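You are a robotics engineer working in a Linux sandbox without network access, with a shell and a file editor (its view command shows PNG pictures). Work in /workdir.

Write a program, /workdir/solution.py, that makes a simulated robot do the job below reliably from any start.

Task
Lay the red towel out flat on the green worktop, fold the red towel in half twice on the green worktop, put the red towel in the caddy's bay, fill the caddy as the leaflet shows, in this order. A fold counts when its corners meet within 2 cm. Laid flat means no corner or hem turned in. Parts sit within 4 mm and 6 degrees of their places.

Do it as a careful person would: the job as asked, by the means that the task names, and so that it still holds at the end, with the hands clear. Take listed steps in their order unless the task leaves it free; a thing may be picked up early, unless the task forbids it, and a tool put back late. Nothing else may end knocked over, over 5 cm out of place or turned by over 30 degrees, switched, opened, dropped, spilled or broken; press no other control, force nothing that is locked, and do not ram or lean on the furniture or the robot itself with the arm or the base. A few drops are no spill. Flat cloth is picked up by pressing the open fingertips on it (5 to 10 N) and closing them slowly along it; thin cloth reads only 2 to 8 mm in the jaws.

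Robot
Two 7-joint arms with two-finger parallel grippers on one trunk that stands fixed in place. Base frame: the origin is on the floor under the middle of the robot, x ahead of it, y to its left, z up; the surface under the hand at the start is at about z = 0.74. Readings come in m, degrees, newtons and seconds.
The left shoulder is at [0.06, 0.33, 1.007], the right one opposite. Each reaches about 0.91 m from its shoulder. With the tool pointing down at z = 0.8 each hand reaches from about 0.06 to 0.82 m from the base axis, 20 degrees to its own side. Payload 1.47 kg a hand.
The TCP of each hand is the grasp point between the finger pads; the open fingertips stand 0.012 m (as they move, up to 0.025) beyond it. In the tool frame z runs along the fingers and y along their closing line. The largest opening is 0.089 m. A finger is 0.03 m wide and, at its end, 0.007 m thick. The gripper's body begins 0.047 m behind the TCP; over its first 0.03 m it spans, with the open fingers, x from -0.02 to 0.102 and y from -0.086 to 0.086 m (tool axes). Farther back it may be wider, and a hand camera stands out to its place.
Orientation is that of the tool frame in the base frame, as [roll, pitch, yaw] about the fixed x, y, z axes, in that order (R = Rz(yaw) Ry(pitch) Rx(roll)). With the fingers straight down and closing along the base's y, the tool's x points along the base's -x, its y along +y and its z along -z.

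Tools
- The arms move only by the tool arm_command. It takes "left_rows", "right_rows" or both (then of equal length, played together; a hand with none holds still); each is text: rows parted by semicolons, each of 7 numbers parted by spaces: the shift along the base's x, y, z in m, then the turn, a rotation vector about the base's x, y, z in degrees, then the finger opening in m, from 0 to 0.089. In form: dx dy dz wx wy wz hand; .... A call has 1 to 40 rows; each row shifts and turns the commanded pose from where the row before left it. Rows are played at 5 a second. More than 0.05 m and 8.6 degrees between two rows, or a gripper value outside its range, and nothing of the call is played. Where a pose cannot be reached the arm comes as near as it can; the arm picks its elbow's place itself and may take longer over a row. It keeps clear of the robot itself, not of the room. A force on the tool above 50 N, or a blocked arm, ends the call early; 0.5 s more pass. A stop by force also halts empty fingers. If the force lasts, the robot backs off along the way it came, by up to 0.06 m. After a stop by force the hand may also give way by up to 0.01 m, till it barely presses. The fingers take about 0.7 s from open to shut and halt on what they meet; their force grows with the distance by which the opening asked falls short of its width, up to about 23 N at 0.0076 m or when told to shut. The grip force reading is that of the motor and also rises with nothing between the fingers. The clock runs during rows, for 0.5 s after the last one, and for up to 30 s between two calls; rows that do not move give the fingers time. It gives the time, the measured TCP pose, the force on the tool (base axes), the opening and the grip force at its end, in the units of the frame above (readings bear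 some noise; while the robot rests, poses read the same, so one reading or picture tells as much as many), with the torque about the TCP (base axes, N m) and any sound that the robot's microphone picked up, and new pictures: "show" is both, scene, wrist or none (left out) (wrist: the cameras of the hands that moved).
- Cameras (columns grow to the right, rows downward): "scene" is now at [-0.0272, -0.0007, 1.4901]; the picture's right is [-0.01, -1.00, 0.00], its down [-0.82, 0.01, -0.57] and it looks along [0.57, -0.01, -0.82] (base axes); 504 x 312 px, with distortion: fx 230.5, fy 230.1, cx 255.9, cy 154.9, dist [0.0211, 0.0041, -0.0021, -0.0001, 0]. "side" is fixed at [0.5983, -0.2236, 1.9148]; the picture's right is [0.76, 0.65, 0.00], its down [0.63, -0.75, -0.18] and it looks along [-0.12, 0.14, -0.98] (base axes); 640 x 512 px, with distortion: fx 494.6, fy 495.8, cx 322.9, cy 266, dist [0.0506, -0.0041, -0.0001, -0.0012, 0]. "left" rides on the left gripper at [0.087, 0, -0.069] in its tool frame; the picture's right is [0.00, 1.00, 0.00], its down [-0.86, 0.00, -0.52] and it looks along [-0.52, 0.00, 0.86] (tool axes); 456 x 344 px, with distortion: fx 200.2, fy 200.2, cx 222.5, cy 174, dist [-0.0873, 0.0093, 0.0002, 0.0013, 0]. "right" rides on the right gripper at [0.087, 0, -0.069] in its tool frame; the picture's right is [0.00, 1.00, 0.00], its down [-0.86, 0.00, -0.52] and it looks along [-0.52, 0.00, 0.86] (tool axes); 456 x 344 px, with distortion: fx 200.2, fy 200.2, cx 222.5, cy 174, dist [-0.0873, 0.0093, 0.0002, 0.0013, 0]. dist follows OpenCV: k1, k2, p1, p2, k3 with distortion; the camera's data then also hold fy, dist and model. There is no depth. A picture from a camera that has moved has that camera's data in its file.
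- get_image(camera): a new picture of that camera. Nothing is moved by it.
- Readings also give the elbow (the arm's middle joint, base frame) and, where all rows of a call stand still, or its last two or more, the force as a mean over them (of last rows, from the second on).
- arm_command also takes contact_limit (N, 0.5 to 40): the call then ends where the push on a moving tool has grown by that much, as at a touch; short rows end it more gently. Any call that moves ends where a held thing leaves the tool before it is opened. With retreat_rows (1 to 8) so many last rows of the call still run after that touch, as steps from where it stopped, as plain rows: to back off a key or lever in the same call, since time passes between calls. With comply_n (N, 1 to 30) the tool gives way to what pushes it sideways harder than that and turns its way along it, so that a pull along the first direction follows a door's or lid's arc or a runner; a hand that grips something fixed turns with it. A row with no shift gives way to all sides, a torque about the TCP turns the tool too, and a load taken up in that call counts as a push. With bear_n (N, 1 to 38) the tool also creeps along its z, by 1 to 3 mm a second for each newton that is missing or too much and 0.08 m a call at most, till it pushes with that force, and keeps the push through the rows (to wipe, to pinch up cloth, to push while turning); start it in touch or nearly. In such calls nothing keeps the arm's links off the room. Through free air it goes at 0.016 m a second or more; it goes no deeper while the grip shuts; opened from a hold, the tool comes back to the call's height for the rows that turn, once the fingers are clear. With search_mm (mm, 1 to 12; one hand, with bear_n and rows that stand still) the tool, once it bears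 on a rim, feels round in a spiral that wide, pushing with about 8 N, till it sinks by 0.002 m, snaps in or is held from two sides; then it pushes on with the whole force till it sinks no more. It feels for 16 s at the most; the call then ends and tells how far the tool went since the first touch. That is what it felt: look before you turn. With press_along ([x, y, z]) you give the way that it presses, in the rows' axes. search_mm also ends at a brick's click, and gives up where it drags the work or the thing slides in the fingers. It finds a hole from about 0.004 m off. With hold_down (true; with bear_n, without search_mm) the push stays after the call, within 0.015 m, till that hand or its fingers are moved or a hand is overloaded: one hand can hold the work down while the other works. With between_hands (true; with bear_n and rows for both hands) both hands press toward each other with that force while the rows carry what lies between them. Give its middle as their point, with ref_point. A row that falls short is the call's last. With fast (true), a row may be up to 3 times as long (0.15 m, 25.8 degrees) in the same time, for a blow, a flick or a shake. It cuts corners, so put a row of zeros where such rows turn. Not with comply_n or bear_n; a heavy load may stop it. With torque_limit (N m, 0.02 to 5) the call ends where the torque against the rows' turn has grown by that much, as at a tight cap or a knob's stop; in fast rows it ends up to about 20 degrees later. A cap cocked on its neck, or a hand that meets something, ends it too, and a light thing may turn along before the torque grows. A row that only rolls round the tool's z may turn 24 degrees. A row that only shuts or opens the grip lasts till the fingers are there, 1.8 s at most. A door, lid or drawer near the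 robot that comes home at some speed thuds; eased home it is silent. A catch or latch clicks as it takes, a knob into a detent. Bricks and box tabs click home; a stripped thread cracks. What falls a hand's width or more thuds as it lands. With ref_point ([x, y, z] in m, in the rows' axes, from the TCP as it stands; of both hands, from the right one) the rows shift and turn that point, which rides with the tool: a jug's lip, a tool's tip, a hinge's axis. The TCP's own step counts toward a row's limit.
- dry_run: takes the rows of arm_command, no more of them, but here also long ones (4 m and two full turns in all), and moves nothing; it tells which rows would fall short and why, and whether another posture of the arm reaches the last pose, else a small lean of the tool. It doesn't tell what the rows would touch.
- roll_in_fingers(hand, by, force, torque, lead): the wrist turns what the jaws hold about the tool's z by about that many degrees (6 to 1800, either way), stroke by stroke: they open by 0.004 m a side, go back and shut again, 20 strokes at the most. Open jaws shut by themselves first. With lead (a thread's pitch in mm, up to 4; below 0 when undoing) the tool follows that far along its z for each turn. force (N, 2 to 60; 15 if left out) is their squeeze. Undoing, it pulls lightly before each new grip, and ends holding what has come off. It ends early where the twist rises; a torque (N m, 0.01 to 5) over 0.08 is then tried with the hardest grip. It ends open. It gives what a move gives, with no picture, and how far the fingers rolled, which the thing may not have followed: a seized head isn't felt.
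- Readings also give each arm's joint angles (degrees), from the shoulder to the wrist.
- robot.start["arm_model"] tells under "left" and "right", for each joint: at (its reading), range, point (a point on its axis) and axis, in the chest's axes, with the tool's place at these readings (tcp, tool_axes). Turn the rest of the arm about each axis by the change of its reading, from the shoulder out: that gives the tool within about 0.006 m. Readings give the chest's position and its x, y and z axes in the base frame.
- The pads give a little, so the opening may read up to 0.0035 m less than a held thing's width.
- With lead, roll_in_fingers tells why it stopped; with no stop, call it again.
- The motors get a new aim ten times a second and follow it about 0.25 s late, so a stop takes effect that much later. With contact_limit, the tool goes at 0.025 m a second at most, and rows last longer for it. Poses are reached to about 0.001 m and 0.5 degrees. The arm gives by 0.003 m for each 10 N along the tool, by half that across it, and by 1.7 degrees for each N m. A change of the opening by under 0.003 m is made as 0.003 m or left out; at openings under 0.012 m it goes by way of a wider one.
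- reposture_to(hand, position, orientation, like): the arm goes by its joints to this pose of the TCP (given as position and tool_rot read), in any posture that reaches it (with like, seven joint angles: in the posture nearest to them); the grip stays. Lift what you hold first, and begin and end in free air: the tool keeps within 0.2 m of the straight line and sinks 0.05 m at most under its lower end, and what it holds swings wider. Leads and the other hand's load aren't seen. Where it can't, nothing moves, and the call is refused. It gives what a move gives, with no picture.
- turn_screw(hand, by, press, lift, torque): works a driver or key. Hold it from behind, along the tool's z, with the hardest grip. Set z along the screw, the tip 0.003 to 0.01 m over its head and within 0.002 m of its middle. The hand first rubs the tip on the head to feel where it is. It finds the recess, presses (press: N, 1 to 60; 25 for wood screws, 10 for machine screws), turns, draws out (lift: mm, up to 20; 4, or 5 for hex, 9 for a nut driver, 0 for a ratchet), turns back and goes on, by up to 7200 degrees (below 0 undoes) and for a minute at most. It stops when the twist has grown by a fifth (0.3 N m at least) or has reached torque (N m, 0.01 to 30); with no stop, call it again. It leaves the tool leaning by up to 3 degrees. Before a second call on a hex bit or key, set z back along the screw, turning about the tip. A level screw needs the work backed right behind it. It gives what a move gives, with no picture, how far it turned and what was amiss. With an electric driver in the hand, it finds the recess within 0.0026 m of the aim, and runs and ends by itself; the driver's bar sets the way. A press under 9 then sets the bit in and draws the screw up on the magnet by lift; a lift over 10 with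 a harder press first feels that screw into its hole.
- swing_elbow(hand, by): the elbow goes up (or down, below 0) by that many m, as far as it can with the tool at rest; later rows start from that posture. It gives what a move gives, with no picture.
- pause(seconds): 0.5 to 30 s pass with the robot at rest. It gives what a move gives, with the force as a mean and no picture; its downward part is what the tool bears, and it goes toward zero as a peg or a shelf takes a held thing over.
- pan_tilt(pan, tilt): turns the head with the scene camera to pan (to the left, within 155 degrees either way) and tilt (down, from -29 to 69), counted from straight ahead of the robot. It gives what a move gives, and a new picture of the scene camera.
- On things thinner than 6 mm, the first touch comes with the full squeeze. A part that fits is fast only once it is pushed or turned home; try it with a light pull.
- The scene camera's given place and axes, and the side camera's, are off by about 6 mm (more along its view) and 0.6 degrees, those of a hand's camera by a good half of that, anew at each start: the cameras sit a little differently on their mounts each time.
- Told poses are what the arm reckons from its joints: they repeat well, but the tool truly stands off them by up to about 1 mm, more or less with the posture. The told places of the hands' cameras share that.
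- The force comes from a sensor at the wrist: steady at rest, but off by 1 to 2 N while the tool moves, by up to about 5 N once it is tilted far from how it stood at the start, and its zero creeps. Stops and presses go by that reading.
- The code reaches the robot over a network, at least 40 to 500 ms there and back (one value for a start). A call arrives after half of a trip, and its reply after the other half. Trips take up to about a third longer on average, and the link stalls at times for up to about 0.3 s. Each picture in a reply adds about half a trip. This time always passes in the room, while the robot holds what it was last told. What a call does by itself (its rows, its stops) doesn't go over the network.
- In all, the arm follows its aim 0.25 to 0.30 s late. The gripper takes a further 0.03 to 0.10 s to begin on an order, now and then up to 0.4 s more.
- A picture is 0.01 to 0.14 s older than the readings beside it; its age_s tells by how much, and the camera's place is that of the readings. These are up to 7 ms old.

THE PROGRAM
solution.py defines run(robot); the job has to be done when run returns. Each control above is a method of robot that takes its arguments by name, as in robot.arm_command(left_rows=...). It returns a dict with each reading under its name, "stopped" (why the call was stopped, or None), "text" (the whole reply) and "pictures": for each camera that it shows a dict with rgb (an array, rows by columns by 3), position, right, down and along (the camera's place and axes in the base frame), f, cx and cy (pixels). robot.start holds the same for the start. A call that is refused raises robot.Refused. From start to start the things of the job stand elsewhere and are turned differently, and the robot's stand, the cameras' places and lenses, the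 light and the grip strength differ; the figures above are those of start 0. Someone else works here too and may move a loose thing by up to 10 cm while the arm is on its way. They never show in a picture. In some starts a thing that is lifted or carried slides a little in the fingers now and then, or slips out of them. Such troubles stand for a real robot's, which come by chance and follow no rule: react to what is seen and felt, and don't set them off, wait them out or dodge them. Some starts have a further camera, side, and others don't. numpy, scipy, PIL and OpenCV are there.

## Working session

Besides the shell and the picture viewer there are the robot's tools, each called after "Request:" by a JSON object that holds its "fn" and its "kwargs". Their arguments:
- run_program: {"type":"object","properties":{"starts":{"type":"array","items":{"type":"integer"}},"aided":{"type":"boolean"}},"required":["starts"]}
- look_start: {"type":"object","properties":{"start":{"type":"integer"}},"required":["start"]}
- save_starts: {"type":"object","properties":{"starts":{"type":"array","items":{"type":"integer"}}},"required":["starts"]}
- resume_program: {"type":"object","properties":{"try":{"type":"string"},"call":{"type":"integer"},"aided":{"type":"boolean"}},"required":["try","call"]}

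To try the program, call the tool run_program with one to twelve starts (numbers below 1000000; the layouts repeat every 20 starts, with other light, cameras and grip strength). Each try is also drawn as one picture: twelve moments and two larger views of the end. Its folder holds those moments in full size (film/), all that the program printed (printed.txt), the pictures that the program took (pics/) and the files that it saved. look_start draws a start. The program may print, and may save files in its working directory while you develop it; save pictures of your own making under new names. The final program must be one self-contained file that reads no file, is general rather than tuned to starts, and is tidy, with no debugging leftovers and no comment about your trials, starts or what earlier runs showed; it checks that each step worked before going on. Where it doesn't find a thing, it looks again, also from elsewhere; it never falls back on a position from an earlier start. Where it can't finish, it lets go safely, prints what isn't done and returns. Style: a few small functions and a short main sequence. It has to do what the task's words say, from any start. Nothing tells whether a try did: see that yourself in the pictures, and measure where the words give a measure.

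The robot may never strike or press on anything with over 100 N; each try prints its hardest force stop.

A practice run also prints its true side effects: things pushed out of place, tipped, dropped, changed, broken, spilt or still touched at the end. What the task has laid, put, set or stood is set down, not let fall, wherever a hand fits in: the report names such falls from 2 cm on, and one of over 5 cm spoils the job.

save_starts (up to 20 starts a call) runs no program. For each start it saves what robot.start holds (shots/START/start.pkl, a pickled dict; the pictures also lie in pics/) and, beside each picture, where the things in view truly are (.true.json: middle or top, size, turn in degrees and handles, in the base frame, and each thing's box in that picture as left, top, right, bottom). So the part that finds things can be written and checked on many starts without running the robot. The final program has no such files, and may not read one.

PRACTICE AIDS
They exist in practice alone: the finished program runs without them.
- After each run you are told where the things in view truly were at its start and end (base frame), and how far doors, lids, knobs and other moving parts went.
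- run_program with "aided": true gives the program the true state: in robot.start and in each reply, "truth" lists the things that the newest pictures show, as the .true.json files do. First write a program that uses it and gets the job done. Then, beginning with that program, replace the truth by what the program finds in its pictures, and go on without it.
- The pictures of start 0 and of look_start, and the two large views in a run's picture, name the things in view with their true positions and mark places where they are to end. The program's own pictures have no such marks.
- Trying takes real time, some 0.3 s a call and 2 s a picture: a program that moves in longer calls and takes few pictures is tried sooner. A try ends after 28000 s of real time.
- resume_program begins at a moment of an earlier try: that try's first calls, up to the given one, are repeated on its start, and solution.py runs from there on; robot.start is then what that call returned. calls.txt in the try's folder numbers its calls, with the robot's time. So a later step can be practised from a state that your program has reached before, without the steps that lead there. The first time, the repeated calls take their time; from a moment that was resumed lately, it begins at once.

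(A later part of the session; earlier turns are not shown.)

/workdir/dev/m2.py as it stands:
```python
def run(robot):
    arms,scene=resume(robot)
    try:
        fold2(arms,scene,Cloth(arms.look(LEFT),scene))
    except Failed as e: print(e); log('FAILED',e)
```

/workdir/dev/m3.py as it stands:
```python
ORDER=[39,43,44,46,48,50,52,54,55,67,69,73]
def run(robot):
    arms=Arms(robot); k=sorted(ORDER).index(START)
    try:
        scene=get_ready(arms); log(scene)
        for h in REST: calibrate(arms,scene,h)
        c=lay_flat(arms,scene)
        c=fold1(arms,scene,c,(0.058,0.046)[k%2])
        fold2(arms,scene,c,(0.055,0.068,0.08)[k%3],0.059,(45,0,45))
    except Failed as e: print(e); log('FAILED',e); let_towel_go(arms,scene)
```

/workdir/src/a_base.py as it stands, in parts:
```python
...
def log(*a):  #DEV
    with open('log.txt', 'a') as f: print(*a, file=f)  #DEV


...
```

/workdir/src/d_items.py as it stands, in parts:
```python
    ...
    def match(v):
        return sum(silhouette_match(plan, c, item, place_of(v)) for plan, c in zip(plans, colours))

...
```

```bash
cd /workdir; cat > dev/t26.py <<'E'
import sys,re,glob,numpy as np
run=int(sys.argv[1])
for d in sorted(glob.glob(f'runs/{run:03d}_start*')):
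    C=None; prev=None
    for l in open(d+'/log.txt'):
        m=re.match(r'#(\d+) (look \w+|snap) (\[\[.*?\]\])(.*)',l)
        if m: C=np.array(eval(m[3]))[:,:2]*1.0
        if l.startswith('aim') and prev is None:
            prev=C; u=(C[2]+C[3]-C[0]-C[1])/2; u/=np.linalg.norm(u)
            print(d[-3:],'shear',round((C[1]-C[0])@u,1),round((C[2]-C[3])@u,1),'sides',[round(np.linalg.norm(C[i]-C[i-1])) for i in range(4)],'u',u.round(2),end=' ')
        if l.startswith('F1') or 'F1 hang' in l: print('hang',round((C[1]-C[0])@u,1),round((C[2]-C[3])@u,1),end=' ')
        if l.startswith('doubled'): print('doubled',C[1]-C[0],C[2]-C[3])
E
python3 dev/t26.py 37; for s in 52 54; do echo $s; grep -E "look|flat|laid|REC" runs/037_start$s/log.txt | cut -c1-100 | tail -22; done
```

```text
t39 shear 0.7 -2.3 sides [436, 294, 433, 295] u [0.01 1.  ] hang 3.1 0.0 doubled [4. 0.] [ 6. -1.]
t43 shear 12.1 7.7 sides [434, 285, 430, 292] u [-0.08 -1.  ] hang 8.9 9.6 doubled [-5. -8.] [-6. -8.]
t44 shear 11.7 5.8 sides [435, 290, 429, 293] u [-0.03 -1.  ] hang 9.2 4.1 doubled [-11.  -6.] [-9. -5.]
t46 shear -2.7 -5.8 sides [433, 293, 430, 291] u [0.06 1.  ] hang -4.6 -0.8 doubled [ 6. -3.] [ 5. -1.]
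t48 shear -7.2 -8.2 sides [432, 295, 431, 293] u [0.02 1.  ] hang -13.9 -13.1 doubled [  4. -13.] [ 35. -12.]
t50 shear 0.7 2.0 sides [434, 290, 435, 293] u [-0.1 -1. ] hang 2.1 1.5 doubled [-2. -1.] [-7. -2.]
t55 shear 2.3 3.0 sides [435, 295, 436, 289] u [-0.06 -1.  ] hang 2.5 3.3 doubled [-5. -1.] [-6. -5.]
t67 shear 2.8 2.8 sides [433, 293, 433, 295] u [-0.02 -1.  ] hang 4.2 2.0 doubled [-4. -3.] [-7. -2.]
t69 shear -0.3 -4.4 sides [434, 295, 429, 294] u [0.05 1.  ] hang -3.8 -4.0 doubled [ 3. -1.] [ 8. -2.]
t73 shear 1.0 -0.9 sides [437, 295, 435, 296] u [-0.01 -1.  ] hang -1.0 -3.0 doubled [-3.  0.] [-6. -1.]
52
flat 21.1 [0.296 0.439]
#43 look left [[370, 257, 741], [652, 247, 741], [616, 674, 741], [320, 659, 741]] 0.97
flat 22.2 [0.295 0.44 ]
#49 look left [[321, 44, 741], [602, 91, 741], [491, 506, 741], [265, 432, 675]] 0.92
#51 look left [[321, 44, 741], [602, 91, 741], [491, 506, 741], [265, 432, 675]] 0.92
#57 look left [[405, 256, 741], [687, 225, 741], [696, 660, 741], [399, 662, 741]] 0.97
flat 21.8 [0.295 0.44 ]
#63 look left [[422, 151, 741], [688, 49, 741], [800, 472, 741], [512, 547, 741]] 0.99
#65 look left [[422, 151, 741], [688, 49, 741], [800, 472, 741], [512, 547, 741]] 0.99
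flat 20.6 [0.296 0.439]
#71 look left [[353, 256, 741], [636, 239, 741], [615, 676, 741], [318, 661, 741]] 0.98
flat 22.0 [0.295 0.44 ]
#77 look left [[323, 43, 741], [603, 101, 741], [476, 517, 741], [268, 428, 664]] 0.92
#79 look left [[323, 43, 741], [603, 101, 741], [476, 517, 741], [268, 428, 664]] 0.92
#85 look left [[392, 264, 741], [674, 222, 741], [697, 658, 741], [400, 670, 741]] 0.98
flat 21.5 [0.295 0.44 ]
#91 look left [[421, 149, 741], [689, 50, 741], [796, 474, 741], [507, 546, 741]] 0.99
#93 look left [[421, 149, 741], [689, 50, 741], [796, 474, 741], [507, 546, 741]] 0.99
flat 21.2 [0.296 0.439]
#99 look left [[349, 257, 741], [633, 236, 741], [617, 673, 741], [320, 662, 741]] 0.99
flat 21.4 [0.295 0.44 ]
FAILED the towel did not come to lie flat
54
#32 look left [[759, 344, 743], [512, 483, 741], [418, 79, 741], [635, -18, 741]] 0.93
#34 look left [[759, 344, 743], [512, 483, 741], [418, 79, 741], [635, -18, 741]] 0.93
#40 look left [[550, 551, 741], [262, 560, 741], [380, 154, 741], [619, 177, 741]] 0.94
#46 look left [[482, 430, 741], [197, 393, 723], [295, -17, 741], [535, 2, 741]] 0.97
#48 look left [[482, 430, 741], [197, 393, 723], [295, -17, 741], [535, 2, 741]] 0.97
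#54 look left [[642, 567, 741], [349, 570, 741], [388, 150, 741], [630, 131, 741]] 0.97
flat 29.3 [0.295 0.438]
#60 look left [[737, 411, 741], [449, 473, 741], [409, 56, 741], [637, -15, 741]] 0.98
#62 look left [[737, 411, 741], [449, 473, 741], [409, 56, 741], [637, -15, 741]] 0.98
flat 32.1 [0.297 0.439]
#68 look left [[558, 589, 741], [263, 562, 741], [353, 148, 741], [592, 153, 741]] 0.98
flat 31.7 [0.296 0.438]
#74 look left [[459, 440, 741], [206, 381, 691], [298, -18, 741], [536, 11, 741]] 0.95
#76 look left [[459, 440, 741], [206, 381, 691], [298, -18, 741], [536, 11, 741]] 0.95
#82 look left [[644, 565, 742], [348, 576, 741], [379, 155, 741], [619, 129, 741]] 0.98
flat 30.0 [0.295 0.439]
#88 look left [[733, 412, 741], [443, 473, 741], [407, 55, 741], [636, -14, 741]] 0.99
#90 look left [[733, 412, 741], [443, 473, 741], [407, 55, 741], [636, -14, 741]] 0.99
flat 31.3 [0.297 0.439]
#96 look left [[558, 589, 741], [262, 563, 741], [350, 148, 741], [590, 153, 741]] 0.98
flat 31.2 [0.296 0.438]
FAILED the towel did not come to lie flat
```

```bash
cd /workdir; ls; wc -l src/*.py dev/zf.py dev/m3.py dev/m2.py; cat dev/mk.sh dev/mkr.sh
```

```text
__pycache__
dev
pics
runs
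shots
solution.py
src
start0
view
  186 src/a_base.py
  118 src/b_view.py
   75 src/c_room.py
  120 src/d_items.py
  119 src/e_scene.py
  123 src/f_cloth.py
  245 src/g_towel.py
  165 src/h_fill.py
   59 dev/zf.py
   10 dev/m3.py
    5 dev/m2.py
 1225 total
# mk.sh main.py : dev build;  mk.sh : final build
cd /workdir
if [ -n "$1" ]; then cat src/[a-y]_*.py $1 > solution.py; else cat src/[a-z]_*.py | grep -v '#DEV' > solution.py; fi
python3 -m py_compile solution.py && wc -l solution.py
# mkr.sh run main.py : build with the scenes of an earlier run, for resume_program
python3 - "$1" > /tmp/head.py <<'P'
import sys,glob,re
print('SAVED={')
for d in sorted(glob.glob(f'runs/{int(sys.argv[1]):03d}_start*')):
    t=open(d+'/log.txt').read(); m=re.search(r'Scene\(.*?places=\[\]\)',t,re.S)
    if not m: continue
    sh={h:[float(x)/1000 for x in v.split()] for h,v in re.findall(r'shift (\w+) \[(.*?)\]',t)}
    print(d.split('start')[1],':(',' '.join(m[0].replace('array','np.array').split()),',',sh,'),')
print('''}
import re
TRY,START=map(int,re.findall(r'(\\d+)_start(\\d+)',os.getcwd())[0])
def resume(robot):
    arms=Arms(robot); scene,sh=SAVED[START]; log(scene)
    for h in sh: arms.camera_shift[h]=np.array(sh[h]); log('shift',h,np.array(sh[h])*1000)
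    return arms,scene
def HANG(arms):
    r=arms.robot.get_image(camera='scene'); arms.n+=1
    cv2.imwrite(f'h{arms.n:03d}.png',r['pictures']['scene']['rgb'][...,::-1])''')
P
cat /tmp/head.py "$2" > /tmp/main.py; sh dev/mk.sh /tmp/main.py
```

```bash
cd /workdir; cat src/a_base.py
```

```text
"""Lay a towel flat, fold it twice, stow it in the caddy's bay and fill the caddy's holes.

A hand's pose is the array [x, y, z, heading, lean x, lean y, opening]: the heading is the
bearing from the TCP to the hand's camera, the lean is how far the fingers point off the vertical.
"""
import os, pickle, time  #DEV
from collections import namedtuple
from itertools import chain

import cv2
import numpy as np
from scipy import ndimage, optimize
from scipy.spatial.transform import Rotation

LEFT, RIGHT = "left", "right"
SHOULDER = {LEFT: np.array([0.06, 0.33, 1.007]), RIGHT: np.array([0.06, -0.33, 1.007])}
OPEN = 0.089
TABLE = 0.74
UP = np.array([0.0, 0.0, 1.0])
np.set_printoptions(precision=3, suppress=True, linewidth=200)  #DEV
def log(*a):  #DEV
    with open('log.txt', 'a') as f: print(*a, file=f)  #DEV


class Failed(Exception):
    """A step did not work out."""


# ---------------------------------------------------------------- geometry

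def unit(degrees):
    return np.array([np.cos(np.radians(degrees)), np.sin(np.radians(degrees))])


def bearing(vector):
    return np.degrees(np.arctan2(vector[1], vector[0]))


def wrap(degrees, period=360.0):
    return (degrees + period / 2) % period - period / 2


def length(vector):
    return np.linalg.norm(vector, axis=-1)


def turned(points, degrees):
    return np.asarray(points) @ np.array([unit(degrees), unit(degrees + 90)])


def pose(xy, z, heading, opening, lean=(0, 0)):
    return np.array([xy[0], xy[1], z, heading, lean[0], lean[1], opening], float)


def changed(old, shift=(0, 0, 0), z=None, heading=None, lean=None, opening=None):
    new = old.copy()
    new[:len(shift)] += shift
    for index, value in ((2, z), (3, heading), (slice(4, 6), lean), (6, opening)):
        if value is not None:
            new[index] = value
    return new


def attitude(p):
    return Rotation.from_rotvec([p[5], -p[4], 0], degrees=True) * Rotation.from_euler("xz", [180, p[3]], degrees=True)


def azimuth(hand, xy):
    return bearing(np.asarray(xy)[:2] - SHOULDER[hand][:2])


def wrist(hand, p):
    """Where a pose puts the wrist, counted from the shoulder."""
    outward = np.append(unit(azimuth(hand, p)), 0)
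    along = attitude(p).apply(UP)
    across = outward - along * (outward @ along)
    return p[:3] - 0.247 * along - 0.076 * across / length(across) - SHOULDER[hand]


def wrist_out(hand, p):
    return wrist(hand, p)[:2] @ unit(azimuth(hand, p))


def reachable(hand, p):
    """Whether the wrist is within reach and off the shoulder's vertical."""
    return wrist_out(hand, p) > 0.12 and 0.16 < length(wrist(hand, p)) < 0.635


def in_reach(hand, p, toward=None):
    """The pose, leant as little as makes it reachable: along a bearing, or else to or from the shoulder."""
    way = unit(azimuth(hand, p) if toward is None else toward)
    leant = (changed(p, lean=p[4:6] + extra * way) for extra in sorted(range(-60, 61), key=abs))
    return next((q for q in leant if reachable(hand, q)), p)


def turnable(hand, xy, heading):
    """The heading nearest to the wanted one that the wrist's last joint allows at this place."""
    return azimuth(hand, xy) + np.clip(wrap(heading - azimuth(hand, xy)), -165, 165)


# ---------------------------------------------------------------- arms

class Arms:
    """Moves the hands through poses and takes their pictures."""

    def __init__(self, robot):
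        self.robot = robot
        self.state = robot.start
        self.opening = {LEFT: OPEN, RIGHT: OPEN}
        self.camera_shift = {LEFT: np.zeros(3), RIGHT: np.zeros(3)}
        self.n = 0; self.things = {}  #DEV
        for h in self.opening:  #DEV
            self.opening[h] = 0.0 if self.state[h + '_finger_force'] > 8 or self.state[h + '_grip_width'] < 0.009 else min(OPEN, self.state[h + '_grip_width'])  #DEV

    def at(self, hand):
        turn = Rotation.from_euler("xyz", self.state[hand + "_tool_rot"], degrees=True)
        along = turn.apply([0, 0, 1])
        lean = unit(bearing(along)) * np.degrees(np.arccos(np.clip(-along[2], -1, 1)))
        heading = bearing((Rotation.from_rotvec([-lean[1], lean[0], 0], degrees=True) * turn).apply([1, 0, 0]))
        place = self.state[hand + "_position"]
        wound = azimuth(hand, place) + self.state[hand + "_joint angles"][6] * (1 if hand == LEFT else -1)
        return pose(place, place[2], wound + wrap(heading - wound), self.opening[hand], lean)

    def width(self, hand):
        return self.state[hand + "_grip_width"]

    def twisted(self, hand):
        """Whether the upper arm has rolled so far that the shoulder will soon be at its end."""
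        return abs(self.state[hand + "_joint angles"][2]) > 75

    def move(self, paths, step=0.045, rest=0, **options):
        """Go through each hand's list of poses, leg by leg together; tells whether the hands fell short."""
        paths = {hand: np.vstack([self.at(hand), path]) for hand, path in paths.items()}
        rows = {hand: [] for hand in paths}
        for leg in range(len(next(iter(paths.values()))) - 1):
            spans = [path[leg + 1] - path[leg] for path in paths.values()]
            count = max(max(length(s[:3]) / step, (abs(s[3]) + length(s[4:6])) / 8, 1) for s in spans)
            for hand, path in paths.items():
                poses = np.linspace(path[leg], path[leg + 1], int(np.ceil(count)) + 1)
                rows[hand] += [[*(b[:3] - a[:3]), *(attitude(b) * attitude(a).inv()).as_rotvec(degrees=True), b[6]]
                               for a, b in zip(poses, poses[1:])]
        self.play({hand: r + [[0] * 6 + r[-1][6:]] * rest for hand, r in rows.items()}, **options)
        return bool(self.state["stopped"]) or any(length(self.at(hand)[:3] - path[-1, :3]) > 0.012 for hand, path in paths.items())

    def play(self, rows, **options):
        """Play rows in calls that each turn the hands by a limited angle, since the elbows swing along."""
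        rows = {hand: np.array(r, float) for hand, r in rows.items()}
        while len(next(iter(rows.values()))):
            count = min(40, *(np.sum(np.cumsum(abs(r[:, 5])) < 95) for r in rows.values()))
            for hand in rows:
                self.mind_elbow(hand)
            texts = {hand + "_rows": ";".join(" ".join(f"{v:.5f}" for v in row) for row in r[:count]) for hand, r in rows.items()}
            t0 = self.state['time_s']  #DEV
            self.state = self.robot.arm_command(**texts, **options)
            self.opening.update({hand: r[:count][-1, 6] for hand, r in rows.items()})
            self.n += 1; s = self.state  #DEV
            short = [l[:130] for l in s['text'].split('\n') if 'out of reach' in l or 'sound' in l or 'clear of' in l or 'first touch' in l]  #DEV
            log(f"#{self.n} t={s['time_s']:.1f} ({s['time_s']-t0:.1f})", *[f"{h[0].upper()} {self.at(h)[:3]} {self.at(h)[3:6].round().astype(int)} F{s[h+'_force']} w{s[h+'_grip_width']} j{np.round(s[h+'_joint angles']).astype(int)}" for h in rows], (s['stopped'] or '')[:110], *short)  #DEV
            for t in s.get('truth') or []:  #DEV
                if t['name'] == 'red towel' and getattr(self, 'trace', 0): log('   T', np.round(np.array(t['own_corners']) * 1000).astype(int).tolist())  #DEV
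            if self.state["stopped"]:
                return
            rows = {hand: r[count:] for hand, r in rows.items()}

    def mind_elbow(self, hand):
        """Raise an elbow that has swung aside, where it might meet a wall."""
        reach = wrist(hand, self.at(hand))
        elbow = self.state[hand + "_elbow"] - SHOULDER[hand]
        aside = elbow[:2] @ unit(bearing(reach) + 90)
        if abs(aside) > 0.02 + 0.35 * length(np.cross(elbow, reach)) / length(reach):
            self.state = self.robot.swing_elbow(hand=hand, by=0.3)
            self.n += 1; log(f"#{self.n} t={self.state['time_s']:.1f} swing", hand, elbow, self.state[hand + '_elbow'] - SHOULDER[hand], self.state['stopped'])  #DEV

    def unwind(self, hand, p):
        """Go by the joints to a pose, with the elbow up and the wrist in the middle of its range."""
        swing = azimuth(hand, p) * (-1 if hand == LEFT else 1)
        self.state = self.robot.reposture_to(hand=hand, position=list(p[:3]), like=[swing, -30, 0, 135, 0, 60, swing],
                                             orientation=list(attitude(p).as_euler("xyz", degrees=True)))
        self.n += 1; log(f"#{self.n} t={self.state['time_s']:.1f} reposture", hand, self.state[hand + '_joint angles'], self.state['stopped'])  #DEV

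    def look(self, hand):
        reply = self.robot.get_image(camera=hand)
        self.n += 1; self.things.update({t['name']: t for t in reply.get('truth') or []})  #DEV
        pickle.dump({'pic': reply['pictures'][hand], 'truth': dict(self.things), 'at': self.at(hand), 'hand': hand, 'shift': self.camera_shift[hand], 'width': self.width(hand)}, open(f'p{self.n:03d}.pkl', 'wb'))  #DEV
        t = self.things.get('red towel'); log(f'#{self.n} look', hand, *([np.round(np.array(t['own_corners']) * 1000).astype(int).tolist(), t['lies_open']] if t else []))  #DEV
        return View(reply["pictures"][hand], self.camera_shift[hand], self.width(hand))
```

```bash
cd /workdir; cat src/g_towel.py
```

```text
# ---------------------------------------------------------------- pinching cloth

TOUCH = TABLE + 0.029
SIDE = {LEFT: 1, RIGHT: -1}


def work_corner(scene):
    """The near right corner of the place where the towel is worked on."""
    return np.array([max(scene.room.front + 0.03, 0.27), free_from(scene) + 0.035])


def stand_aside(arms, scene):
    """Take the right hand, low down, out from under the left arm and out of its view."""
    travel(arms, RIGHT, pose((max(scene.room.front + 0.1, 0.35), free_from(scene) - 0.12), 0.87, 0, OPEN), 0.87)


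def slide_fingers(arms, shifts, openings, force):
    """Go through openings with the fingertips pressed on the cloth, while each hand drifts by its shift."""
    shares = np.diff([openings[0]] + openings) / (openings[-1] - openings[0])
    sway = {hand: 0.0006 * unit(arms.at(hand)[3]) for hand in shifts}
    arms.play({hand: [[*(shift * share + sway[hand] * (-1) ** n), 0, 0, 0, 0, opening]
                      for n, (opening, share) in enumerate(zip(openings, shares))] for hand, shift in shifts.items()}, bear_n=force)


def pinch(arms, grips, shifts, force=7):
    """Set the open fingertips on the cloth and close them along it."""
    arms.move({hand: [changed(grip, (0, 0, 0.025)), grip] for hand, grip in grips.items()})
    wide = next(iter(grips.values()))[6]
    slide_fingers(arms, shifts, [wide, *np.arange(wide, 0.0125, -0.007), 0, 0], force)


def smooth_out(arms, shifts, wide):
    """Open the fingers on the cloth so that they wipe the pinched ridge flat, and lift them off."""
    slide_fingers(arms, shifts, [0, 0, 0.013, *np.linspace(0.02, wide, int(wide / 0.009) + 1)], 3.5)
    arms.move({hand: [changed(arms.at(hand), (0, 0, 0.06))] for hand in shifts}, step=0.03)


def stroke(arms, scene, hand, points, headings):
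    """The poses that take the shut fingertips through these points and turn them so, with the hand best placed."""
    def cost(poses):
        if not all(wrist_allows(hand, p) and reachable(hand, p) for p in poses):
            return np.inf
        tight = max(0.03 - min(clearance(scene, p) for p in poses), 0)
        return 50 * tight + abs(poses[0][3] - arms.at(hand)[3]) / 300 + max(abs(p[3] - azimuth(hand, p)) for p in poses) / 200

    choices = [[over_tips(in_reach(hand, pose(xy, TOUCH + 0.005, heading + turn, 0))) for xy, heading in zip(points, headings)]
               for turn in range(-360, 361, 90)]
    return min(choices, key=cost)


def drag(arms, strokes):
    """Press the fingertips on the cloth at each hand's first pose and draw it along through the others."""
    for hand, poses in strokes.items():
        travel(arms, hand, changed(poses[0], z=0.81), 0.85)
    arms.move({hand: poses[:1] for hand, poses in strokes.items()}, 0.02)
    arms.move({hand: poses[:1] * 3 + poses for hand, poses in strokes.items()}, 0.018, bear_n=5)
    arms.move({hand: [changed(arms.at(hand), (0, 0, 0.06))] for hand in strokes}, 0.03)


def has_cloth(arms, hand):
    return arms.opening[hand] == 0 and arms.width(hand) > 0.0013


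def over_tips(p):
    """The pose moved so that its shut fingertips come where its TCP was."""
    return changed(p, -0.02 * attitude(p).apply(UP)[:2])


def holding(hand, xy, z, heading, lean=0):
    """The pose whose shut fingertips are over this place, leant so far to the left of the heading."""
    return over_tips(in_reach(hand, pose(xy, z, heading, 0, lean * unit(heading + 90)), heading if z < TOUCH + 0.01 else None))


def carry(arms, paths, step=0.035, rest=0):
    if arms.move(paths, step, rest) or not all(has_cloth(arms, hand) for hand in paths):
        raise Failed("the towel slipped")


def look_at_towel(arms, scene, hand, spot, height):
    """The towel's outline, from over this spot or else from higher up over the whole free worktop."""
    for xy, up in ((spot, height), (work_corner(scene) + [0.15, 0.25], 0.55), (work_corner(scene) + [0.15, -0.1], 0.55)):
        try:
            return Cloth(look_from(arms, hand, xy, up), scene)
        except Failed as failure:
            missing = failure
    raise missing


def survey_towel(arms, scene):
    """The towel's outline; if the first view cuts it off, from higher up and over that side."""
    spot = work_corner(scene) + [0.18, 0.27]
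    cloth = look_at_towel(arms, scene, LEFT, spot, 0.5)
    if cloth.visible.all():
        return cloth
    return look_at_towel(arms, scene, LEFT, spot + 0.07 * unit(bearing(cloth.edge[~cloth.visible].mean(0) - spot)), 0.56)


def let_towel_go(arms, scene):
    """Lower whatever the hands still hold onto the free worktop, and open them."""
    aloft = [hand for hand in SIDE if has_cloth(arms, hand) and arms.at(hand)[2] > TOUCH + 0.03]
    if aloft:
        middle = np.mean([arms.at(hand)[:2] for hand in aloft], axis=0)
        corner = work_corner(scene)
        shift = np.array([corner[0] + 0.15, max(middle[1], corner[1] + 0.06)]) - middle
        arms.move({hand: [holding(hand, arms.at(hand)[:2] + shift, z, arms.at(hand)[3]) for z in (arms.at(hand)[2], TOUCH + 0.02)]
                   for hand in aloft}, 0.03)
    arms.move({hand: [changed(arms.at(hand), opening=0.055)] for hand in SIDE}, rest=2)
    arms.move({hand: [changed(arms.at(hand), (0, 0, up))] for hand, up in ((LEFT, 0.1), (RIGHT, 0.05))})


# ---------------------------------------------------------------- laying the towel flat

def flaw(tip):
    """How unlike a flat corner of the towel a tip of the outline is."""
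    return abs(tip.angle - 92) / 50 + 100 * tip.bent + 30 * tip.blunt + 2 * max(tip.askew - 0.38, 0)


def tug(arms, scene, cloth, goal, inward):
    """Draw the towel to a goal by the tip that points most that way; the worktop's friction rolls its folds out."""
    rim = [Tip(xy, bearing(cloth.middle - xy), 180, 0.02, 0.01, 1) for xy in cloth.edge[cloth.visible][::30]]
    for tip in sorted(cloth.tips() + rim, key=lambda tip: flaw(tip) + abs(wrap(bearing(cloth.middle - tip.xy) - inward)) / 30):
        start = tip.xy + 0.03 * unit(tip.inward)
        turn = np.clip(wrap(inward + wrap(bearing(tip.xy - goal) - inward) / 3 - tip.inward), -80, 80)
        poses = stroke(arms, scene, LEFT, [start, goal], [tip.inward, tip.inward + turn])
        if start[0] > scene.room.front + 0.015 and length(poses[0][4:6]) < 35 and clearance(scene, poses[0]) > 0.005:
            log('draw', round(flaw(tip), 2), tip)  #DEV
            return drag(arms, {LEFT: poses})
    raise Failed("the towel lies out of reach")


def pull_end(arms, scene, cloth, end, goal):
    """Draw the open towel to a goal by the middle of its right (0) or left (1) end; gives its new outline."""
    heading = cloth.lengthwise()
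    start = cloth.sides(heading)[0][end].mean(0) + (0.03, -0.03)[end] * unit(heading)
    drag(arms, {LEFT: stroke(arms, scene, LEFT, [start, goal], [heading, 90])})
    return survey_towel(arms, scene)


def bring_in(arms, scene, cloth):
    """Draw the open towel to where it lies along the worktop and both hands reach it; gives its new outline."""
    goal = work_corner(scene) + [TOWEL_WIDTH / 2 + 0.01, 0.03]
    for _ in range(3):
        if abs(cloth.lengthwise() - 90) > 25 or cloth.middle[1] < goal[1] + 0.25:
            cloth = pull_end(arms, scene, cloth, 1, np.array([goal[0], min(goal[1] + 0.54, scene.room.left - 0.1)]))
        cloth = pull_end(arms, scene, cloth, 0, goal)
        if abs(cloth.lengthwise() - 90) < 8:
            break
    return cloth


def lay_flat(arms, scene):
    """Tug the towel toward each corner of the free worktop in turn till it lies flat; gives its outline."""
    room = scene.room
    near, far = max(room.front + 0.07, 0.27), min(room.front + 0.4, 0.71)
    right = free_from(scene) + 0.04
    left = min(room.left - 0.1, right + 0.62)
    goals = [((near, right), 55), ((far, left), -125), ((far, right + 0.02), 125), ((near, left), -55)]
    stand_aside(arms, scene)
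    cloth = survey_towel(arms, scene)
    for goal, inward in goals * 3:
        tug(arms, scene, cloth, np.array(goal), inward)
        cloth = survey_towel(arms, scene)
        if cloth.is_flat():
            cloth = bring_in(arms, scene, cloth)
            log('laid')  #DEV
            if cloth.is_flat():
                return cloth
    raise Failed("the towel did not come to lie flat")


# ---------------------------------------------------------------- folding

def on_line(middle, z, heading, span):
    """The poses of both hands on the ends of a line, cameras facing apart."""
    ends = {hand: middle + side * unit(heading) * span / 2 for hand, side in SIDE.items()}
    return {hand: holding(hand, end, z, turnable(hand, end, heading + 90 - SIDE[hand] * 90)) for hand, end in ends.items()}


def pinch_line(arms, ends, opening):
    """Pinch a ridge along the line from the right hand's end to the left hand's."""
    grips = on_line(ends.mean(0), TOUCH + 0.002, bearing(ends[1] - ends[0]), length(ends[1] - ends[0]))
    grips = {hand: changed(grip, opening=opening) for hand, grip in grips.items()}
    for hand, z in ((LEFT, 0.92), (RIGHT, 0.83)):
        travel(arms, hand, changed(grips[hand], z=z), 0.86)
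    for aside in (0, 0.005, -0.005):
        pinch(arms, {hand: changed(grip, aside * unit(grip[3] + 90)) for hand, grip in grips.items()}, dict.fromkeys(grips, np.zeros(2)))
        grips = {hand: grip for hand, grip in grips.items() if not 0.0013 < arms.width(hand) < (0.0095 if opening > 0.06 else 0.02)}
        if not grips:
            return
        smooth_out(arms, dict.fromkeys(grips, np.zeros(2)), opening)
    raise Failed("the fold line could not be pinched")


def fold(arms, ends, opening, hang_at, heading, half):
    """Lift the towel by the line that halves it, so that the halves hang together, and draw them out on the worktop."""
    pinch_line(arms, ends, opening)
    span, way = length(ends[1] - ends[0]), unit(heading + 90)
    path = (0, half + 0.006), (0.015, half - 0.015), (half + 0.02, 0.021), (half + 0.055, 0.003)
    legs = [on_line(ends.mean(0), 0.83, bearing(ends[1] - ends[0]), span)]
    legs += [on_line(hang_at + way * ahead, TOUCH + up, heading, span) for ahead, up in path]
    carry(arms, {hand: [leg[hand] for leg in legs[:2]] for hand in SIDE}, 0.03, 3)
    SNAP(arms)  #DEV
    carry(arms, {hand: [leg[hand] for leg in legs[2:]] for hand in SIDE}, 0.025)
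    arms.move({hand: [changed(legs[-1][hand], way * 0.3 * opening, opening=0.6 * opening)] for hand in SIDE}, 0.006, 1)
    arms.move({hand: [changed(arms.at(hand), way * 0.01, z=z)] for hand, z in ((LEFT, 0.92), (RIGHT, 0.85))}, 0.025)


def fold_twice(arms, scene, flat, opening, bias):
    """Fold the flat towel across its length and then across its width; gives the outline of the stack."""
    corner = work_corner(scene)
    fold(arms, flat.halving_line(0, (0.016, 0.016), 0), 0.05, corner + [0.19, -0.01], 5, TOWEL_LENGTH / 2)
    stand_aside(arms, scene)
    doubled = look_at_towel(arms, scene, LEFT, corner + [0.18, 0.17], 0.45)
    log('doubled')  #DEV
    hang_at = (min(scene.room.front + 0.43, 0.68), corner[1] + 0.15)
    fold(arms, doubled.halving_line(90, (0.022, 0.016), bias), opening, hang_at, 90, TOWEL_WIDTH / 2)
    park(arms, LEFT)
    return look_at_towel(arms, scene, RIGHT, hang_at - np.array([0.14, 0]), 0.3)


# ---------------------------------------------------------------- stowing

def stow(arms, scene, stack):
    """Take the stack by the end with its corners and draw it into the bay, in over the caddy's rim."""
    heading, local = stack.frame(0)
    corner = stack.middle + turned([np.percentile(local[:, 0], 90), np.percentile(local[:, 1], 8)], heading)
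    grip = pose(corner + turned([-0.018 - 0.044, 0.02], heading), TOUCH + 0.005, heading - 90, 0.088)
    travel(arms, RIGHT, changed(grip, z=0.84), 0.86)
    pinch(arms, {RIGHT: grip}, {RIGHT: 0.044 * unit(heading)}, 10)
    SNAP(arms)  #DEV
    way = -45 + wrap(scene.caddy[2] + 90 + 45, 180)
    here = arms.at(RIGHT)

    def over_bay(ahead, z, lean):
        return in_reach(RIGHT, pose(on_caddy(scene.caddy, BAY) + turned([ahead, 0.035], way), z, way, 0, lean * unit(way)), way)

    lifted = [in_reach(RIGHT, changed(here, ahead * unit(here[3]), z=z, lean=lean * unit(here[3])), here[3])
              for ahead, z, lean in ((0, 0.82, 0), (0.05, 1.0, 20))]
    carry(arms, {RIGHT: lifted + [over_bay(-0.1, 1.03, 30)]}, 0.03, 2)
    SNAP(arms)  #DEV
    carry(arms, {RIGHT: [over_bay(-0.1, 0.95, 30), over_bay(-0.01, 0.85, 25), over_bay(0.06, 0.8, 20), over_bay(0.085, 0.783, 15)]}, 0.02)
    SNAP(arms)  #DEV
    smooth_out(arms, {RIGHT: -0.044 * unit(way + 90)}, 0.088)
```

```bash
cd /workdir; cat dev/zf.py dev/m3.py dev/m2.py
```

```text
import re
TRY,START=map(int,re.findall(r'(\d+)_start(\d+)',os.getcwd())[0])
def corners(arms): return np.array(arms.things['red towel']['own_corners'])
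def SNAP(arms,tag=''):
    r=arms.robot.get_image(camera='scene'); arms.n+=1
    cv2.imwrite(f'h{arms.n:03d}.png',r['pictures']['scene']['rgb'][...,::-1])
    for t in r.get('truth') or []:
        if t['name']=='red towel': arms.things['red towel']=t; log(f'#{arms.n} snap',np.round(np.array(t['own_corners'])*1000).astype(int).tolist(),tag)
def pinch_ridge(arms, cloth, grips, widest, force=7):
    for hand, grip in grips.items():
        travel(arms, hand, changed(grip, z=0.92 if hand == LEFT and len(grips) > 1 else 0.83), 0.86)
    arms.move({hand: [changed(grip, z=0.83)] for hand, grip in grips.items()})
    grips = {hand: changed(grip, cloth.drift(arms.look(hand), grip[:2])) for hand, grip in grips.items()}
    log('aim', [np.round(g[:2]*1000,1).tolist() for g in grips.values()])
    todo=dict(grips)
    for aside in (0, 0.003, -0.003):
        pinch(arms, {hand: changed(grip, aside * unit(grip[3] + 90)) for hand, grip in todo.items()}, dict.fromkeys(todo, np.zeros(2)), force)
        log('pinched', [arms.width(h) for h in todo])
        todo = {hand: grip for hand, grip in todo.items() if not 0.0013 < arms.width(hand) < widest}
        if not todo:
            for h in grips: arms.look(h)
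            return
        smooth_out(arms, dict.fromkeys(todo, np.zeros(2)), next(iter(todo.values()))[6])
    raise Failed("the fold line could not be pinched")
def fold1(arms, scene, flat, w=0.058):
    ends = flat.halving_line(90, (0.016, 0.016), 0)
    span, heading = length(ends[1] - ends[0]), bearing(ends[1] - ends[0])
    pinch_ridge(arms, flat, {hand: changed(grip, opening=w) for hand, grip in on_line(ends.mean(0), TOUCH + 0.002, heading, span).items()}, 0.008)
    hang_at, way, half = work_corner(scene) + [0.21, TOWEL_LENGTH / 2], unit(180), 0.15
    path = (0, half + 0.006), (0.015, half - 0.015), (half + 0.02, 0.021), (half + 0.055, 0.003)
    legs = [on_line(ends.mean(0), 0.83, heading, span)] + [on_line(hang_at + way * ahead, TOUCH + up, 90, span) for ahead, up in path]
    carry(arms, {hand: [leg[hand] for leg in legs[:2]] for hand in SIDE}, 0.03, 3)
    SNAP(arms,'F1 hang')
    carry(arms, {hand: [leg[hand] for leg in legs[2:]] for hand in SIDE}, 0.025)
    arms.move({hand: [changed(legs[-1][hand], way * 0.3 * w, opening=0.6 * w)] for hand in SIDE}, 0.006, 1)
    arms.move({hand: [changed(arms.at(hand), way * 0.01, z=z)] for hand, z in ((LEFT, 0.92), (RIGHT, 0.85))}, 0.025)
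    park(arms, RIGHT)
    doubled = look_at_towel(arms, scene, LEFT, work_corner(scene) + [0.1, 0.22], 0.4)
    log('doubled', w)
    return doubled
def fold2(arms, scene, strip, e=0.055, w=0.059, leans=(45,), force=7):
    ends = strip.halving_line(0, (0.016, 0.016), 0)
    heading = bearing(ends[1] - ends[0])
    pinch_ridge(arms, strip, {LEFT: pose(ends[0] + unit(heading) * (e - 0.016), TOUCH + 0.003, heading, w)}, 0.008, force)
    half = TOWEL_LENGTH / 2 - 0.03
    origin = work_corner(scene) + [0.03 + e, 0.0]
    def at(s, z, ln): return holding(LEFT, origin + [0, s], TOUCH + z, 0, -ln)
    for lean in leans:
        here = arms.at(LEFT)
        carry(arms, {LEFT: [changed(here, z=0.88, lean=(0,0)), at(0.1, half + 0.05, 0), at(0, half + 0.05, 0)]}, 0.03, 4)
        SNAP(arms, 'F2 hang')
        carry(arms, {LEFT: [at(0, half + 0.025, 0), at(0.04, half - 0.015, lean / 2), at(0.08, half - 0.05, lean), at(half + 0.02, 0.023, lean), at(half + 0.06, 0.003, lean)]}, 0.025)
        SNAP(arms, f'F2 laid {lean}')
    here = arms.at(LEFT)
    arms.move({LEFT: [changed(here, (0, 0, 0.005), opening=0.022)]}, rest=2)
    arms.move({LEFT: [changed(here, (0, 0.04, 0.005), opening=0.022), changed(here, (0, 0.05, 0.08), opening=0.022)]}, 0.012)
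    stack = look_at_towel(arms, scene, LEFT, origin + [0.02, 0.15], 0.28)
    log('stack', e, w)
    return stack
ORDER=[39,43,44,46,48,50,52,54,55,67,69,73]
def run(robot):
    arms=Arms(robot); k=sorted(ORDER).index(START)
    try:
        scene=get_ready(arms); log(scene)
        for h in REST: calibrate(arms,scene,h)
        c=lay_flat(arms,scene)
        c=fold1(arms,scene,c,(0.058,0.046)[k%2])
        fold2(arms,scene,c,(0.055,0.068,0.08)[k%3],0.059,(45,0,45))
    except Failed as e: print(e); log('FAILED',e); let_towel_go(arms,scene)
def run(robot):
    arms,scene=resume(robot)
    try:
        fold2(arms,scene,Cloth(arms.look(LEFT),scene))
    except Failed as e: print(e); log('FAILED',e)
```

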